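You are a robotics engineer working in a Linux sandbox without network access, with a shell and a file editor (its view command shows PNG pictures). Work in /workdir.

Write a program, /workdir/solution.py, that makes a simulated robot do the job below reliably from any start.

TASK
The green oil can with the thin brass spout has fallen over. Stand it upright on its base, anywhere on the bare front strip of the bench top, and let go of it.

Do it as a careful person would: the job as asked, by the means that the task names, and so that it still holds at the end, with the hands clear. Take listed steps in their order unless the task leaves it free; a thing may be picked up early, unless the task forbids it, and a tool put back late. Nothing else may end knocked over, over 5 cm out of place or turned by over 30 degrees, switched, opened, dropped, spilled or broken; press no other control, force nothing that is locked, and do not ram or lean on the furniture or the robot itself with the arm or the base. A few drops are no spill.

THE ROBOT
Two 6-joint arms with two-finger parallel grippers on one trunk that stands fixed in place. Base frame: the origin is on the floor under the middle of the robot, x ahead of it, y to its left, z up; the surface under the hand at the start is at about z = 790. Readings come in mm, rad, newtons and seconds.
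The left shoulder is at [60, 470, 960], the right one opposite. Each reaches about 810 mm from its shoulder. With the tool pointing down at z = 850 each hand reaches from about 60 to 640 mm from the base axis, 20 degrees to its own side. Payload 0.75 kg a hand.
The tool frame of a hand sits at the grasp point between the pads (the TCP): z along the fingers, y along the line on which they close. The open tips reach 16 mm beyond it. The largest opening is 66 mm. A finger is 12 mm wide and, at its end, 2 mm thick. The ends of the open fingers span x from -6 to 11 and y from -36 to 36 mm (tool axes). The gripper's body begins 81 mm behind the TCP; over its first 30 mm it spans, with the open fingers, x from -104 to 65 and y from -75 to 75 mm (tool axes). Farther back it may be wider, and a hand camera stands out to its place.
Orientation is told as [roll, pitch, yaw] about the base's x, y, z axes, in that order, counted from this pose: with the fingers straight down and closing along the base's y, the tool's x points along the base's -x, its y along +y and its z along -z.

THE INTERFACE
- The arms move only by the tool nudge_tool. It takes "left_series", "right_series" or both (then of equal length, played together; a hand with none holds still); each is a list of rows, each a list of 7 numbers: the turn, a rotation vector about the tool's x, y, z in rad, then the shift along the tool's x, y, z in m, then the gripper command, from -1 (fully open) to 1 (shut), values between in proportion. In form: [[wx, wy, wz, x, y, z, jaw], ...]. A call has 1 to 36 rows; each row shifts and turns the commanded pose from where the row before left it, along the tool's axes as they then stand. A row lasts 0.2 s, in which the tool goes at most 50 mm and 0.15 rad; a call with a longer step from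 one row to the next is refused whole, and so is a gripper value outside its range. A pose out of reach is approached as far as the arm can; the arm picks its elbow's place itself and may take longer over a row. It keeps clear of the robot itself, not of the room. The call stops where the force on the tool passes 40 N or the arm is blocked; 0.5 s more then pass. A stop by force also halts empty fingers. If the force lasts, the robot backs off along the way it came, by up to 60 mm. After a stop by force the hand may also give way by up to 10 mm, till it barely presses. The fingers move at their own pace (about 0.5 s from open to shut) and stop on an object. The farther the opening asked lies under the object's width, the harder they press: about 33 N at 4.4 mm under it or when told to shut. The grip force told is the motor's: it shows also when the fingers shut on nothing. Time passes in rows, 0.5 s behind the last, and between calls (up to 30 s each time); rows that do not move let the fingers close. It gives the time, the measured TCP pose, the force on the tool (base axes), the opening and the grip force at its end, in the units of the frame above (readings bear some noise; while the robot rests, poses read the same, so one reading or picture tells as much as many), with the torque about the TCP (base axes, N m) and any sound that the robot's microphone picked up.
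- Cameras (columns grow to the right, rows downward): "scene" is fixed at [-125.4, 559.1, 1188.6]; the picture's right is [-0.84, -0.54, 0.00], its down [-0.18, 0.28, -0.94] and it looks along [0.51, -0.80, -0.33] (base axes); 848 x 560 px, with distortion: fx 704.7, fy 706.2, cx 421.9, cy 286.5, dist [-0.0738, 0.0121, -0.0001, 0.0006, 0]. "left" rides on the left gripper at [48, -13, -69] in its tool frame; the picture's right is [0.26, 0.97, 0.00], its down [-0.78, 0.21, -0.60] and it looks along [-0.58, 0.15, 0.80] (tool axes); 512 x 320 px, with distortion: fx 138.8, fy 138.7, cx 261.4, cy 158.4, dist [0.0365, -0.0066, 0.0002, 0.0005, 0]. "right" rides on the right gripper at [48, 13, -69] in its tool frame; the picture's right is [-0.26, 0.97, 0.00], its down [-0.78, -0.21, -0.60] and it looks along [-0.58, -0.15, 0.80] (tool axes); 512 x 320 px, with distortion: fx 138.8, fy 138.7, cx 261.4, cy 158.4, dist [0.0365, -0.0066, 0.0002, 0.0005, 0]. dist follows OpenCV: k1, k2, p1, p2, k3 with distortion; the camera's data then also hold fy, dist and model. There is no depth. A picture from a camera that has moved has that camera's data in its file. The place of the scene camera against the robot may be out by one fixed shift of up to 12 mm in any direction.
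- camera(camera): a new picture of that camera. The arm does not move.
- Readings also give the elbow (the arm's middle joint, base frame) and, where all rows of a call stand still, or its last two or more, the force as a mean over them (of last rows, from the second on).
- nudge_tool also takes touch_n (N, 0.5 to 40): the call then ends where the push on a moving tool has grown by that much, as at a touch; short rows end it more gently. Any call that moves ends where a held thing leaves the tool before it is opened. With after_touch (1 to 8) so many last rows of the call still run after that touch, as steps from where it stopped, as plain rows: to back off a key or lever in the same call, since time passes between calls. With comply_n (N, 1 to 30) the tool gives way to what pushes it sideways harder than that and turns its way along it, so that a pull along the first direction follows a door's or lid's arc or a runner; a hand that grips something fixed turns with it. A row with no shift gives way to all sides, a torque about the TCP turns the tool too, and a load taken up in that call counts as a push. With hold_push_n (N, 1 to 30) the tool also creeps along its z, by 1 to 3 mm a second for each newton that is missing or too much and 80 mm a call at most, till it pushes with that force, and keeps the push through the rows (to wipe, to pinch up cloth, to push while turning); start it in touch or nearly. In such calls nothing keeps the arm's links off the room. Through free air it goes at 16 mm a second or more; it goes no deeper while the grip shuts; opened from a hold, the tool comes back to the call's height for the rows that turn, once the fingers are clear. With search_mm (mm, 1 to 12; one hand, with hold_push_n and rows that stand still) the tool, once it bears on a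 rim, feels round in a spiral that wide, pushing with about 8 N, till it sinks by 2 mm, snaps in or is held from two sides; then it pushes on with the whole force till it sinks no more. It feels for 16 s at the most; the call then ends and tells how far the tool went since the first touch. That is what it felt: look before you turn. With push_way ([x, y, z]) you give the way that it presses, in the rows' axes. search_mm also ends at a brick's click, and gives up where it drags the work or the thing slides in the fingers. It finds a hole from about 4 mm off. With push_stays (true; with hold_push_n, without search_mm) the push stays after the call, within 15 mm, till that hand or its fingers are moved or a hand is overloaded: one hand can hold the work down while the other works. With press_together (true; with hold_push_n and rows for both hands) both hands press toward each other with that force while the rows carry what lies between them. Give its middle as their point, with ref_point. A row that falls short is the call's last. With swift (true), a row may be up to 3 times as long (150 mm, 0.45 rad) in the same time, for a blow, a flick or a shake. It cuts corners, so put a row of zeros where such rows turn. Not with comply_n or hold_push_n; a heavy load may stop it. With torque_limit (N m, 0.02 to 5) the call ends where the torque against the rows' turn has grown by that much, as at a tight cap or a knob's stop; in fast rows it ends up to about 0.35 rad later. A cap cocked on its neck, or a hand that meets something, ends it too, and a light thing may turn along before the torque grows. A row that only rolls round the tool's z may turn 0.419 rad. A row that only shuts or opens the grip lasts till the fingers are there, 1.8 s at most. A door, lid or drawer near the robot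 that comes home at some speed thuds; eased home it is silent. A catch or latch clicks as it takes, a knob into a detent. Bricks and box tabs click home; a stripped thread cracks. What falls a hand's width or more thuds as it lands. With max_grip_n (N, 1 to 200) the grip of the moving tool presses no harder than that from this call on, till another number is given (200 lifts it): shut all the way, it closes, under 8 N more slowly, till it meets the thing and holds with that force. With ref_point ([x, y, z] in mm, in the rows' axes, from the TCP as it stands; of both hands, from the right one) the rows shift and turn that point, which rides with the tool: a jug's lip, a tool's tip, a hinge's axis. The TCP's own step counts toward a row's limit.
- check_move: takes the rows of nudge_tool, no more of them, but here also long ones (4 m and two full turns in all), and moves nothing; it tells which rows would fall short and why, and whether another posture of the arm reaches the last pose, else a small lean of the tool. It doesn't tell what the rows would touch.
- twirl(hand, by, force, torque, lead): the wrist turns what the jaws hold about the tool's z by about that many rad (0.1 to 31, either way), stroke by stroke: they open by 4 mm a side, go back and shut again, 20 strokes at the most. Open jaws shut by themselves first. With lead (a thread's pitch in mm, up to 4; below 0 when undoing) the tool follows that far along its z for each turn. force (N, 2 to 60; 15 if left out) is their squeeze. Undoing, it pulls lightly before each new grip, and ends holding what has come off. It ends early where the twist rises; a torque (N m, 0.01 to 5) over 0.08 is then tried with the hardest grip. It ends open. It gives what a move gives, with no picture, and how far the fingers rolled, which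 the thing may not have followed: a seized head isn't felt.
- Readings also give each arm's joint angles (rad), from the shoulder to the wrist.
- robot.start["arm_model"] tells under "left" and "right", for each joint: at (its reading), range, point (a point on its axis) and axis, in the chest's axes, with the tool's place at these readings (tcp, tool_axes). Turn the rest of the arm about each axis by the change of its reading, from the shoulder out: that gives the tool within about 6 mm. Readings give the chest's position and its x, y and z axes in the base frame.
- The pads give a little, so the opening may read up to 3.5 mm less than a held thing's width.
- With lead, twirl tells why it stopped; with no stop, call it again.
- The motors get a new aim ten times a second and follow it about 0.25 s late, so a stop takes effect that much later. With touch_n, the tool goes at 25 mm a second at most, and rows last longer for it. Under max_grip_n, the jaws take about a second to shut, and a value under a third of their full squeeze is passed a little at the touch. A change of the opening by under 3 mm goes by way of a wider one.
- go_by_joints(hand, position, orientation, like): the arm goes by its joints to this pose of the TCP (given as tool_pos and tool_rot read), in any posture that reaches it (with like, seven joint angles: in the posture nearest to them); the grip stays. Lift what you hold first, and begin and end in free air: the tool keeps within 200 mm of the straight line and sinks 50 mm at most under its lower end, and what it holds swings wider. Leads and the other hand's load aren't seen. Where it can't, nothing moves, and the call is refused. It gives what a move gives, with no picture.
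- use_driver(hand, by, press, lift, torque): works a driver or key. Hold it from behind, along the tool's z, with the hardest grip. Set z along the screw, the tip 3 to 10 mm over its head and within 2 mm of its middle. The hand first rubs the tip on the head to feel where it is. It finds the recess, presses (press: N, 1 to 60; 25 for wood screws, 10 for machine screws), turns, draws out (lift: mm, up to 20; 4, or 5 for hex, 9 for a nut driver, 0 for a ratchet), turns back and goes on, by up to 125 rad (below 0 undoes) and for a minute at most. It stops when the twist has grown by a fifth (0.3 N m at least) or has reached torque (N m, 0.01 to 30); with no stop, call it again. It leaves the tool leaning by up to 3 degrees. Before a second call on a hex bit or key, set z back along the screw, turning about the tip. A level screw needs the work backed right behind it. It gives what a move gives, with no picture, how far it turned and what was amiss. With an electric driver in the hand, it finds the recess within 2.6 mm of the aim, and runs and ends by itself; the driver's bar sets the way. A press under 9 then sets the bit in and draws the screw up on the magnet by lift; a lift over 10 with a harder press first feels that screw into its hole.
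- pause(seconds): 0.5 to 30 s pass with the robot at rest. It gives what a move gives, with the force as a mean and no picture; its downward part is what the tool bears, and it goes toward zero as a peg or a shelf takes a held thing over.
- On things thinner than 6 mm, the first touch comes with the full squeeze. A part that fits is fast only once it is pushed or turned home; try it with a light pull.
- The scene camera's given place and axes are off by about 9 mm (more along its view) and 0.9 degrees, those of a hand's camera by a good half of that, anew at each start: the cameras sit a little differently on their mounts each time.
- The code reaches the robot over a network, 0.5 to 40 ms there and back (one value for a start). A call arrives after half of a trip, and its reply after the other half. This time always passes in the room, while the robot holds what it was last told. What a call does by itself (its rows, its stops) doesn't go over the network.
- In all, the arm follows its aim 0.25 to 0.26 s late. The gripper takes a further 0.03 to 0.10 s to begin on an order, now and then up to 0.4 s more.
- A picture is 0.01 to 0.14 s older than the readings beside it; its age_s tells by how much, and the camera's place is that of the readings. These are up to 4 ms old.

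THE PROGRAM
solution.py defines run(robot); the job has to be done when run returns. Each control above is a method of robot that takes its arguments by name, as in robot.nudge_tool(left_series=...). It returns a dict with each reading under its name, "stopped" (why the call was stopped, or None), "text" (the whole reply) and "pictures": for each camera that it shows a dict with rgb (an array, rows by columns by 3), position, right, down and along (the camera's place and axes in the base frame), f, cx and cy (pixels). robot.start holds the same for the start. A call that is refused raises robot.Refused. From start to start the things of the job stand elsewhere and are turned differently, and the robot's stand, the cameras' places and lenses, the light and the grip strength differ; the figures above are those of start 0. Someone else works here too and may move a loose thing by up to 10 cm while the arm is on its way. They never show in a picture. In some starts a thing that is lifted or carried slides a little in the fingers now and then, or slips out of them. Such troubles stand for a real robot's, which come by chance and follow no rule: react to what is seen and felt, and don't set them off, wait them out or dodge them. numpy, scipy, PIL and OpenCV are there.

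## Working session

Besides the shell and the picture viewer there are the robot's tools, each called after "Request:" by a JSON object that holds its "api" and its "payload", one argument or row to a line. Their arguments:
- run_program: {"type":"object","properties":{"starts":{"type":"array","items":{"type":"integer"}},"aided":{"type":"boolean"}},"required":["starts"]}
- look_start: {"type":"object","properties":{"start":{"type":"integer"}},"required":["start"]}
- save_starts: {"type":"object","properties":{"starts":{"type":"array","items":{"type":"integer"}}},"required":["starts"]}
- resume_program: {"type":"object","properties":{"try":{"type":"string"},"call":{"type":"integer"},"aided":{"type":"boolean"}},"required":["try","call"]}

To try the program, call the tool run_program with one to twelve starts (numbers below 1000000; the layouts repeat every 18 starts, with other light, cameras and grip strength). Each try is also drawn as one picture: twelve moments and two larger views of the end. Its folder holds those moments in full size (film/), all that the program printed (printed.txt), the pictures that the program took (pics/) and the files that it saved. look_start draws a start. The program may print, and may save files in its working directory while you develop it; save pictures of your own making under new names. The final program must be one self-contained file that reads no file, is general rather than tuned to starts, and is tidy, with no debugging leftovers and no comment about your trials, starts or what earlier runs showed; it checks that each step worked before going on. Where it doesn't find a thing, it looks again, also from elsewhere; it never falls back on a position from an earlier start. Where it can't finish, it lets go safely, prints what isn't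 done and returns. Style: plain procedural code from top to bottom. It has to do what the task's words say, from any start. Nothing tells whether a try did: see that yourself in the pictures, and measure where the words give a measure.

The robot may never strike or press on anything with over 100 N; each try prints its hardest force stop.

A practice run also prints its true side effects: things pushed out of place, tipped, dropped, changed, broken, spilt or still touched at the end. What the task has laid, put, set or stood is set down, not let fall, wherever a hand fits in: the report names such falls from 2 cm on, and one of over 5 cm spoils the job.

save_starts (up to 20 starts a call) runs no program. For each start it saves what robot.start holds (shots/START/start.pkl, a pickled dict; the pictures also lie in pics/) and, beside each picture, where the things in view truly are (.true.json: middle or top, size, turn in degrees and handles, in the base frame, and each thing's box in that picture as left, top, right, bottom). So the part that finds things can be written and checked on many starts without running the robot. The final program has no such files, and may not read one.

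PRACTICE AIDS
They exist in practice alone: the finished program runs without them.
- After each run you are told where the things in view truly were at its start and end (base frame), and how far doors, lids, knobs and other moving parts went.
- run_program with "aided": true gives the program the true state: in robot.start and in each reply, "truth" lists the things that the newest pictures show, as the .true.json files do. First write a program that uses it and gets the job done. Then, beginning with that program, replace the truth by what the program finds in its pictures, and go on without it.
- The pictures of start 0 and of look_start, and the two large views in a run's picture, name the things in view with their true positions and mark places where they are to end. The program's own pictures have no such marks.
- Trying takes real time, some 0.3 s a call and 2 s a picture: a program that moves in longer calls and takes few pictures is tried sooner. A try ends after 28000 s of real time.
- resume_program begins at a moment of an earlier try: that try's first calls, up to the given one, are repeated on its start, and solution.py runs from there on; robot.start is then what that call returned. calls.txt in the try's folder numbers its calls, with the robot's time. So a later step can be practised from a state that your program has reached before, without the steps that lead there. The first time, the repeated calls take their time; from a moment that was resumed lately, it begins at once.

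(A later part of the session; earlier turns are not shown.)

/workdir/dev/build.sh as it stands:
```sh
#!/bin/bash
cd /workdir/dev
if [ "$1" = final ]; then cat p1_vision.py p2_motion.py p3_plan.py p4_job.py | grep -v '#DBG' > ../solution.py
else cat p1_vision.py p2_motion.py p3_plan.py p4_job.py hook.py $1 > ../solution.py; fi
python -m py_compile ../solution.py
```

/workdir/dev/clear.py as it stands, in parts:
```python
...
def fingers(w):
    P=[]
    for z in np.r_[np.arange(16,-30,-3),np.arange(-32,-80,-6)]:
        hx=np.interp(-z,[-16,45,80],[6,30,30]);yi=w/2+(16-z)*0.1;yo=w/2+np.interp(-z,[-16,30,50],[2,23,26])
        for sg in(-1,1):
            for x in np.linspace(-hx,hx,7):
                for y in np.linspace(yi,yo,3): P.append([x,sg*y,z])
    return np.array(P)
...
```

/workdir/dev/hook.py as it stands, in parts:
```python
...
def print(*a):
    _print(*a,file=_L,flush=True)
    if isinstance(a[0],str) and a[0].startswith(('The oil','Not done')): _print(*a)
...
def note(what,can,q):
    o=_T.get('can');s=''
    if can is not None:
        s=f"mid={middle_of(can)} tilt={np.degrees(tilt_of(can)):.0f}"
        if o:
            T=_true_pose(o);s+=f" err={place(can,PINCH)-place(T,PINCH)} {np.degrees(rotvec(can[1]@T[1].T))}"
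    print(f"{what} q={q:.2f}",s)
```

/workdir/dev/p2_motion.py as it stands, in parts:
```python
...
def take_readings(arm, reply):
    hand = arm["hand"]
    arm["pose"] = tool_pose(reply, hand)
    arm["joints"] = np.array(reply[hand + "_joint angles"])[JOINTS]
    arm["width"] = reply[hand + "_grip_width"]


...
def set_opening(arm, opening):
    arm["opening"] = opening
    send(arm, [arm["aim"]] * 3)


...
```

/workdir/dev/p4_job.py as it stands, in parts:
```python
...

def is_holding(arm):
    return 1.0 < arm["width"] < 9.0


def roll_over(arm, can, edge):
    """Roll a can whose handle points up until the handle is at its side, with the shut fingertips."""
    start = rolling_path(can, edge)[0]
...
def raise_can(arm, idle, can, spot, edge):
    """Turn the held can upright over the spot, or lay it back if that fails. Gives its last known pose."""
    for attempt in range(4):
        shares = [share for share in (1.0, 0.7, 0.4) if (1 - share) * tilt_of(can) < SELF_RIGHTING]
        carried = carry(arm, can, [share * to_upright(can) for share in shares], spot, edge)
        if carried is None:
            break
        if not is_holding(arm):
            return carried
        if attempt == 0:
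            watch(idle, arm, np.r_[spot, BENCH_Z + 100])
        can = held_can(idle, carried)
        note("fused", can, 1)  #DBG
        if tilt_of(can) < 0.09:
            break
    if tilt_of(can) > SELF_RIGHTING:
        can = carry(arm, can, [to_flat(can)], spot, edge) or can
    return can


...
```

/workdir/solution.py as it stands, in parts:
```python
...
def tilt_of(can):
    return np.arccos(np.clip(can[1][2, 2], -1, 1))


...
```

View /workdir/dev/slip_zoom.png

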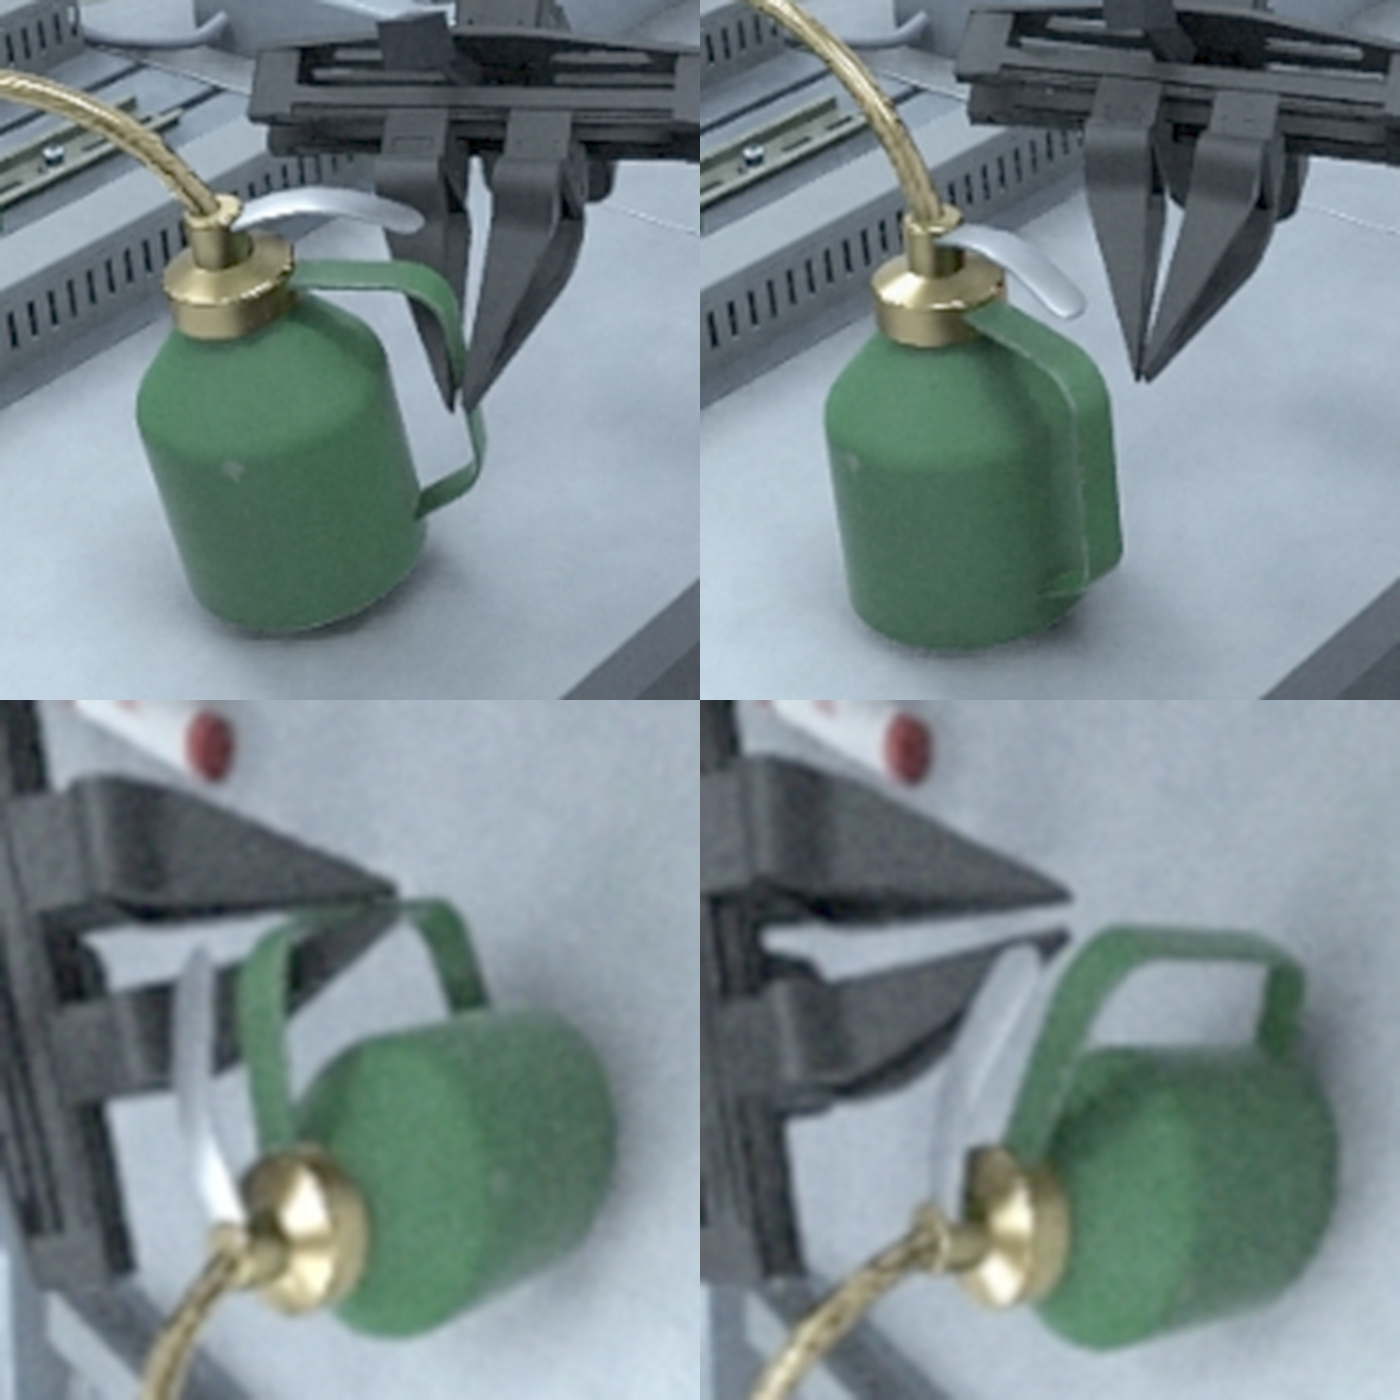

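```bash
cd /workdir; grep -rH -B2 -A4 "held thing left" runs/*/log.txt | cut -c1-330; echo; echo "forces at widths 1..9:"; grep -rhoE "w=[0-9.-]+/[0-9.]+" runs/0{1,2,3}*/log.txt | awk -F'[=/]' '$2>1&&$2<9{printf "%d\n",$3}' | sort -n | uniq -c | tr '\n' ';'; echo; echo "low force:"; grep -rHE "w=[1-8]\.[0-9]/([0-9]|1[0-9])\.[0-9]" runs/0{1,2,3}*/log.txt | cut -c1-260 | head -40
```

```text
runs/017_start8/log.txt-   t=24.1 n=8 l p=[326.2 108.6 840. ] lag=[ 1.3 -6.5 18.1] F=[0.2, 2.6, -13.0] w=3.5/32.9 q=[ 70.  30. 100. -47.  60. 105.]   ([291.0, 195.0, 838.0], -83.0, 91, 839.0)
runs/017_start8/log.txt-   t=25.3 n=3 l p=[327.3 105.7 849.7] lag=[ 1.2 -5.8 17.6] F=[2.6, -2.5, -12.6] w=3.5/32.9 q=[ 70.  29. 100. -47.  60. 104.]   ([293.0, 193.0, 846.0], -83.0, 91, 849.0)
runs/017_start8/log.txt:   t=29.4 n=33 l p=[385.4 122.  887.5] lag=[0. 0. 0.] F=[-13.4, 13.1, -1.8] w=0.0/26.0 q=[44. 31. 78.  7. 75. 97.] stopped in row 18 (left hand): the held thing left the tool; the commanded pose is now the measured one  ([295.0, 129.0, 840.0], -54.0, 91, 799.0)
runs/017_start8/log.txt-   t=30.7 n=3 l p=[385.8 122.1 887.9] lag=[-0.4 -0.1 -0.4] F=[-12.8, 12.9, -0.6] w=20.0/0.1 q=[44. 31. 78.  7. 75. 97.]   ([295.0, 129.0, 840.0], -54.0, 91, 799.0)
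runs/017_start8/log.txt-   t=35.3 n=20 l p=[397.3 123.1 995.8] lag=[ 2.3  1.4 -0.8] F=[-16.7, 14.2, -7.9] w=20.0/0.0 q=[43. 30. 60.  6. 95. 98.]   ([295.0, 129.0, 840.0], -54.0, 91, 799.0)
runs/017_start8/log.txt-   t=37.0 n=3 l p=[398.1 123.5 996. ] lag=[ 1.5  1.  -1. ] F=[-12.9, 12.4, -5.5] w=65.9/0.0 q=[43. 30. 60.  6. 95. 98.]   ([295.0, 129.0, 840.0], -54.0, 91, 799.0)
runs/017_start8/log.txt-   t=40.0 n=12 l p=[ 251.8  221.5 1071.8] lag=[-2.   2.2  4.4] F=[10.0, -11.3, 7.2] w=65.9/0.0 q=[52. -9. 98. -0. 91. 52.]   ([295.0, 129.0, 840.0], -54.0, 91, 799.0)
--
runs/029_start8/log.txt-   t=153.3 n=7 r p=[296.1  40.8 837.5] lag=[ 1.3  6.6 26.7] F=[1.8, 1.9, -12.7] w=3.4/33.5 q=[  72.   45.   67.  -23.   63. -104.]   ([279.0, 125.0, 827.0], -94.0, 91, 829.0)
runs/029_start8/log.txt-   t=154.8 n=5 r p=[296.9  45.5 853.6] lag=[ 2.6  6.4 27.9] F=[3.8, 12.9, -10.6] w=3.4/33.6 q=[  72.   43.   66.  -23.   63. -104.]   ([280.0, 130.0, 843.0], -93.0, 91, 845.0)
runs/029_start8/log.txt:   t=159.1 n=29 r p=[273.8  73.8 903.6] lag=[0. 0. 0.] F=[-13.0, -20.7, -1.0] w=0.0/25.8 q=[ 58.  47.  53.  34.  76. -90.] stopped in row 19 (right hand): the held thing left the tool; the commanded pose is now the measured one  ([244.0, 144.0, 840.0], -110.0, 91, 799.0)
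runs/029_start8/log.txt-   t=160.4 n=3 r p=[273.4  73.8 903.4] lag=[0.4 0.  0.2] F=[-4.6, -6.6, 0.1] w=20.0/0.1 q=[ 58.  47.  53.  34.  76. -90.]   ([244.0, 144.0, 840.0], -110.0, 91, 799.0)
runs/029_start8/log.txt-   t=164.8 n=19 r p=[310.9  38.4 998.5] lag=[ 1.1 -1.3 21.4] F=[-0.4, -0.2, -6.8] w=20.0/0.1 q=[ 53.  43.  41.  33.  92. -86.]   ([244.0, 144.0, 840.0], -110.0, 91, 799.0)
runs/029_start8/log.txt-   t=166.2 n=3 r p=[ 311.1   38.3 1000.5] lag=[ 0.9 -1.2 19.4] F=[16.6, 22.4, 3.1] w=65.9/0.0 q=[ 53.  43.  41.  33.  92. -86.]   ([244.0, 144.0, 840.0], -110.0, 91, 799.0)
runs/029_start8/log.txt-   t=172.9 n=31 r p=[ 288.6 -290.4 1075. ] lag=[ 0.4 -2.1  2.8] F=[9.4, 8.4, 5.3] w=65.9/0.0 q=[ 38. -14. 102.   0.  90.  38.]   ([244.0, 144.0, 840.0], -110.0, 91, 799.0)

forces at widths 1..9:
     32 0;      1 3;      1 8;      1 9;     41 19;     75 20;     58 21;     25 22;     19 23;      7 24;     69 25;     72 26;     11 28;     19 29;     23 30;     35 31;    223 32;    250 33;
low force:
runs/011_start13/log.txt:   t=24.0 n=6 l p=[369.9  42.4 831.8] lag=[ 3.6 -4.7 22.3] F=[-0.4, 2.0, -11.6] w=3.7/19.8 q=[ 68.  39.  86. -52.  56.  90.]   ([346.0, 140.0, 829.0], -94.0, 91, 825.0)
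runs/011_start13/log.txt:   t=25.4 n=4 l p=[370.7  37.  844.7] lag=[ 1.  -4.2 21.1] F=[7.6, -17.6, -11.0] w=4.6/19.7 q=[ 68.  38.  86. -52.  55.  91.]   ([348.0, 134.0, 827.0], -95.0, 91, 839.0)
runs/011_start13/log.txt:   t=42.5 n=7 l p=[412.5 163.1 887.7] lag=[ 1.6  0.3 13.5] F=[7.1, -15.0, -12.6] w=4.0/19.6 q=[ 57.  18. 121. -91.  41. -48.]   ([417.0, 78.0, 907.0], 93.0, 2, 877.0)
runs/011_start13/log.txt:   t=44.3 n=4 l p=[412.  164.3 879.7] lag=[ 0.6  1.4 -2.6] F=[0.5, -0.2, 3.6] w=4.0/19.9 q=[ 57.  19. 121. -93.  41. -46.]   ([416.0, 80.0, 899.0], 93.0, 2, 869.0)
runs/011_start13/log.txt:   t=45.0 n=1 l p=[411.6 164.1 875.1] lag=[ 1.   1.6 -2. ] F=[-0.2, 1.3, 2.4] w=4.0/19.5 q=[ 57.  20. 121. -93.  41. -45.]   ([416.0, 80.0, 894.0], 93.0, 2, 864.0)
runs/011_start13/log.txt:   t=46.6 n=1 l p=[411.9 163.5 868. ] lag=[ 0.7  2.2 -2.9] F=[2.4, -0.9, 3.8] w=4.0/19.7 q=[ 57.  21. 121. -95.  41. -43.]   ([416.0, 79.0, 887.0], 93.0, 2, 857.0)
runs/011_start13/log.txt:   t=48.1 n=1 l p=[412.2 162.6 861.2] lag=[ 0.4  3.1 -4.1] F=[0.2, -1.9, 4.4] w=3.5/19.9 q=[ 57.  22. 121. -97.  41. -41.]   ([414.0, 80.0, 883.0], 91.0, 1, 850.0)
runs/011_start13/log.txt:   t=48.8 n=1 l p=[412.9 162.7 860.5] lag=[-0.3  3.  -7.4] F=[-1.0, 1.4, 6.4] w=3.5/19.7 q=[ 57.  23. 121. -97.  41. -40.]   ([413.0, 80.0, 884.0], 90.0, 1, 849.0)
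runs/011_start13/log.txt:   t=49.5 n=1 l p=[413.9 163.4 859.5] lag=[ -1.3   2.3 -10.4] F=[-2.4, 3.4, 9.7] w=3.3/19.6 q=[ 57.  23. 121. -98.  41. -39.]   ([412.0, 82.0, 885.0], 89.0, 2, 848.0)
runs/011_start13/log.txt:   t=50.3 n=1 l p=[415.3 163.5 858.6] lag=[ -2.7   2.2 -13.5] F=[-4.6, 6.1, 13.4] w=3.3/19.4 q=[ 57.  23. 121. -99.  42. -38.]   ([413.0, 83.0, 887.0], 88.0, 4, 848.0)
runs/011_start13/log.txt:   t=51.2 n=2 l p=[415.2 164.7 857.8] lag=[-2.6  1.  -5.7] F=[1.5, -1.0, 1.7] w=3.3/19.7 q=[ 57.  23. 121. -98.  42. -38.]   ([413.0, 86.0, 888.0], 88.0, 5, 847.0)
runs/011_start7/log.txt:   t=9.8 n=4 l p=[367.1 205.4 931.8] lag=[-0.8  0.4 -7. ] F=[1.2, -1.1, 5.6] w=1.0/0.1 q=[41. 13. 98.  0. 69. 52.]   ([339.0, 176.0, 799.0], -86.0, 91, 890.0)
runs/011_start7/log.txt:   t=12.2 n=9 l p=[367.5 204.6 886.3] lag=[-1.4  2.1 -6.5] F=[2.1, -1.3, 6.5] w=1.0/0.1 q=[ 41.  17. 102.   0.  61.  53.]   ([339.0, 176.0, 799.0], -86.0, 91, 890.0)
runs/011_start7/log.txt:   t=16.5 n=19 l p=[392.4  87.2 848.3] lag=[ 0.1 -0.5 -3.4] F=[-12.0, 14.7, 0.0] w=1.0/0.1 q=[49. 37. 75.  0. 68. 61.]   ([343.0, 151.0, 824.0], -82.0, 91, 835.0)
runs/011_start7/log.txt:   t=19.2 n=11 l p=[393.2  87.1 929.6] lag=[-0.1 -1.3 18.2] F=[-0.5, 0.6, -7.2] w=1.0/0.1 q=[49. 33. 66. -0. 82. 61.]   ([343.0, 153.0, 823.0], -82.0, 91, 838.0)
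runs/012_start7/log.txt:   t=11.6 n=4 l p=[366.6 206.3 931.9] lag=[-0.4 -0.1 -6.9] F=[1.8, -0.8, 5.9] w=1.0/0.1 q=[41. 13. 98.  0. 69. 53.]   ([339.0, 176.0, 799.0], -86.0, 91, 890.0)
runs/012_start7/log.txt:   t=13.9 n=9 l p=[367.2 205.4 886.5] lag=[-0.9  1.3 -6.8] F=[1.7, -2.0, 6.1] w=1.0/0.0 q=[ 41.  17. 102.   0.  62.  52.]   ([339.0, 176.0, 799.0], -86.0, 91, 890.0)
runs/012_start7/log.txt:   t=18.3 n=19 l p=[392.9  88.2 847.1] lag=[-0.4 -1.4 -3.3] F=[-11.3, 13.3, 1.7] w=1.0/0.1 q=[49. 37. 75.  0. 68. 61.]   ([342.0, 153.0, 823.0], -82.0, 91, 838.0)
runs/012_start7/log.txt:   t=20.8 n=10 l p=[393.1  87.8 928.8] lag=[ 0.2 -1.7 18.2] F=[0.8, 0.5, -8.4] w=1.0/0.1 q=[49. 34. 66. -0. 82. 61.]   ([343.0, 153.0, 823.0], -82.0, 91, 838.0)
runs/013_start13/log.txt:   t=24.8 n=3 l p=[369.1  39.3 824.1] lag=[ 1.3 -0.1 -4.4] F=[-5.0, 8.1, 5.2] w=4.2/19.5 q=[ 67.  35.  95. -58.  41. 103.]   ([347.0, 134.0, 831.0], -95.0, 91, 818.0)
runs/013_start13/log.txt:   t=32.7 n=4 l p=[413.9  32.8 873. ] lag=[2.  0.6 1.2] F=[-18.2, 25.0, -5.7] w=4.4/19.9 q=[53. 48. 50. -6. 81. 88.]   ([334.0, 88.0, 859.0], -51.0, 62, 867.0)
runs/013_start13/log.txt:   t=35.4 n=4 l p=[446.7  48.7 875.7] lag=[ 3.7 -0.2 25.7] F=[26.7, -24.1, -5.1] w=4.6/19.4 q=[42. 48. 51. 17. 78. 99.]   ([351.0, 63.0, 880.0], -21.0, 39, 873.0)
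runs/013_start13/log.txt:   t=38.1 n=4 l p=[468.2  81.7 879.2] lag=[ 4.5 -0.2 22.8] F=[21.5, -13.1, -8.3] w=4.0/19.9 q=[32. 36. 80. 45. 53. 94.]   ([379.0, 66.0, 899.0], 4.0, 18, 878.0)
runs/013_start13/log.txt:   t=45.9 n=4 l p=[470.6 102.1 890.7] lag=[ 5.7 -1.4 26.6] F=[-2.4, 0.4, -14.4] w=4.0/19.5 q=[29. 29. 97. 70. 41. 78.]   ([389.0, 74.0, 912.0], 17.0, 9, 889.0)
runs/013_start13/log.txt:   t=46.7 n=1 l p=[470.8 102.  891.2] lag=[ 5.5 -1.3 26.1] F=[-1.5, -0.9, -13.9] w=4.0/19.9 q=[29. 29. 97. 70. 41. 78.]   ([390.0, 74.0, 913.0], 17.0, 9, 889.0)
runs/013_start13/log.txt:   t=48.8 n=1 l p=[471.9  99.5 882.6] lag=[ 4.2 -0.3  2.3] F=[-14.3, 6.4, 1.3] w=4.0/19.9 q=[28. 32. 96. 78. 45. 72.]   ([392.0, 75.0, 911.0], 16.0, 3, 881.0)
runs/013_start13/log.txt:   t=50.3 n=2 l p=[473.2  99.1 880. ] lag=[3.7 0.5 0.5] F=[-8.3, 4.2, 1.7] w=4.0/19.9 q=[28. 33. 96. 79. 45. 72.]   ([394.0, 75.0, 909.0], 16.0, 3, 878.0)
runs/013_start13/log.txt:   t=51.0 n=1 l p=[473.8  99.3 877.2] lag=[ 3.1  0.3 -0.7] F=[-2.4, 1.9, 2.4] w=4.0/19.9 q=[27. 33. 96. 79. 45. 71.]   ([394.0, 74.0, 905.0], 16.0, 3, 875.0)
runs/013_start13/log.txt:   t=51.8 n=1 l p=[474.2  99.1 873. ] lag=[ 2.7  0.5 -0.5] F=[-4.7, 3.6, 3.0] w=4.0/19.6 q=[27. 34. 96. 80. 45. 70.]   ([394.0, 75.0, 901.0], 16.0, 3, 871.0)
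runs/013_start13/log.txt:   t=52.5 n=1 l p=[474.6  98.7 870.2] lag=[ 2.3  0.9 -1.7] F=[-1.1, 1.3, 1.5] w=4.0/19.8 q=[27. 34. 96. 80. 45. 69.]   ([395.0, 74.0, 898.0], 16.0, 3, 868.0)
runs/013_start13/log.txt:   t=54.7 n=1 l p=[474.6  98.6 858.9] lag=[ 2.3  1.  -2.4] F=[-0.6, 0.3, 1.7] w=4.0/19.9 q=[27. 36. 96. 82. 45. 67.]   ([395.0, 74.0, 886.0], 16.0, 3, 856.0)
runs/013_start13/log.txt:   t=55.5 n=1 l p=[474.9  98.4 855.6] lag=[ 2.   1.2 -3.1] F=[-1.0, 0.9, 2.9] w=3.7/19.9 q=[27. 36. 96. 82. 44. 66.]   ([396.0, 75.0, 884.0], 16.0, 3, 853.0)
runs/013_start13/log.txt:   t=57.0 n=1 l p=[476.2  97.8 851.8] lag=[ 0.7  1.8 -7.3] F=[-0.2, 1.9, 5.4] w=3.3/19.8 q=[27. 37. 96. 84. 44. 65.]   ([397.0, 80.0, 885.0], 13.0, 2, 849.0)
runs/013_start13/log.txt:   t=58.4 n=1 l p=[478.5  98.1 850.5] lag=[ -1.6   1.5 -14. ] F=[-9.6, 7.4, 9.4] w=3.3/19.9 q=[27. 37. 96. 85. 44. 64.]   ([401.0, 82.0, 887.0], 12.0, 4, 848.0)
runs/014_start5/log.txt:   t=74.4 n=6 l p=[317.7  24.4 919.2] lag=[-1.5 -1.3 -5.9] F=[-10.5, 21.2, -2.9] w=2.0/0.0 q=[60. 35. 65. -0. 80. 26.]   ([327.0, 99.0, 802.0], -120.0, 91, 884.0)
runs/014_start5/log.txt:   t=76.7 n=9 l p=[320.1  20.4 880.6] lag=[ -4.    3.4 -11.9] F=[2.6, -4.7, 7.1] w=2.0/0.1 q=[60. 37. 69. -0. 73. 26.]   ([327.0, 99.0, 802.0], -120.0, 91, 884.0)
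runs/014_start5/log.txt:   t=77.9 n=3 l p=[316.8  25.4 871.5] lag=[-3.   2.8 -8.4] F=[1.5, -0.9, 3.3] w=2.0/0.1 q=[60. 37. 71.  0. 72. 26.]   ([327.0, 99.0, 802.0], -120.0, 91, 884.0)
runs/014_start5/log.txt:   t=82.2 n=19 l p=[413.7 166.9 848.7] lag=[ -2.5   3.8 -10.9] F=[2.1, -3.4, 6.4] w=2.0/0.0 q=[40. 30. 89.  1. 61.  6.]   ([349.0, 112.0, 832.0], 64.0, 91, 818.0)
runs/014_start5/log.txt:   t=84.8 n=10 l p=[411.7 169.3 932.1] lag=[ 2.8 -0.3 12.4] F=[-1.9, 1.6, -9.1] w=2.0/0.0 q=[40. 23. 82.  1. 75.  6.]   ([349.0, 112.0, 832.0], 64.0, 91, 818.0)
runs/016_start0/log.txt:   t=51.0 n=3 l p=[406.3  82.9 845.1] lag=[ -3.3   5.4 -15.7] F=[0.7, -0.8, 9.0] w=4.0/8.4 q=[40. 40. 73. 23. 68. 98.]   ([329.0, 109.0, 894.0], -29.0, 34, 842.0)
```

```bash
cd /workdir/dev; mkdir -p bak4; cp p?_*.py bak4/; python3 - <<'E'
import re
p='p2_motion.py';s=open(p).read()
old='''    arm["width"] = reply[hand + "_grip_width"]
'''
new='''    arm["width"], arm["squeeze"] = reply[hand + "_grip_width"], reply[hand + "_finger_force"]
'''
assert s.count(old)==1;open(p,'w').write(s.replace(old,new))
p='p4_job.py';s=open(p).read()
old='''def is_holding(arm):
    return 1.0 < arm["width"] < 9.0
'''
new='''def is_holding(arm):
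    """Whether the handle is between the fingers. Fingers that do not press are first given time to shut."""
    if arm["squeeze"] < 12:
        set_opening(arm, 0)
    return 1.0 < arm["width"] < 9.0
'''
assert s.count(old)==1;s=s.replace(old,new)
old='''        note("fused", can, 1)  #DBG
        if tilt_of(can) < 0.09:
'''
new='''        note("fused", can, 1)  #DBG
        take_readings(arm, arm["robot"].pause(seconds=0.5))
        if not is_holding(arm):
            return can
        if tilt_of(can) < 0.09:
'''
assert s.count(old)==1;s=s.replace(old,new)
open(p,'w').write(s)
E
./build.sh final; diff final_v2.py ../solution.py; awk 'length>120' ../solution.py | wc -l; md5sum ../solution.py; python3 -c "print([(n,n%18) for n in range(720000,720018)])"
```

```text
481c481
<     arm["width"] = reply[hand + "_grip_width"]
---
>     arm["width"], arm["squeeze"] = reply[hand + "_grip_width"], reply[hand + "_finger_force"]
871a872,874
>     """Whether the handle is between the fingers. Fingers that do not press are first given time to shut."""
>     if arm["squeeze"] < 12:
>         set_opening(arm, 0)
994a998,1000
>         take_readings(arm, arm["robot"].pause(seconds=0.5))
>         if not is_holding(arm):
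>             return can
0
f02802a4ffb90f8114d4a54096d058a5  ../solution.py
[(720000, 0), (720001, 1), (720002, 2), (720003, 3), (720004, 4), (720005, 5), (720006, 6), (720007, 7), (720008, 8), (720009, 9), (720010, 10), (720011, 11), (720012, 12), (720013, 13), (720014, 14), (720015, 15), (720016, 16), (720017, 17)]
```

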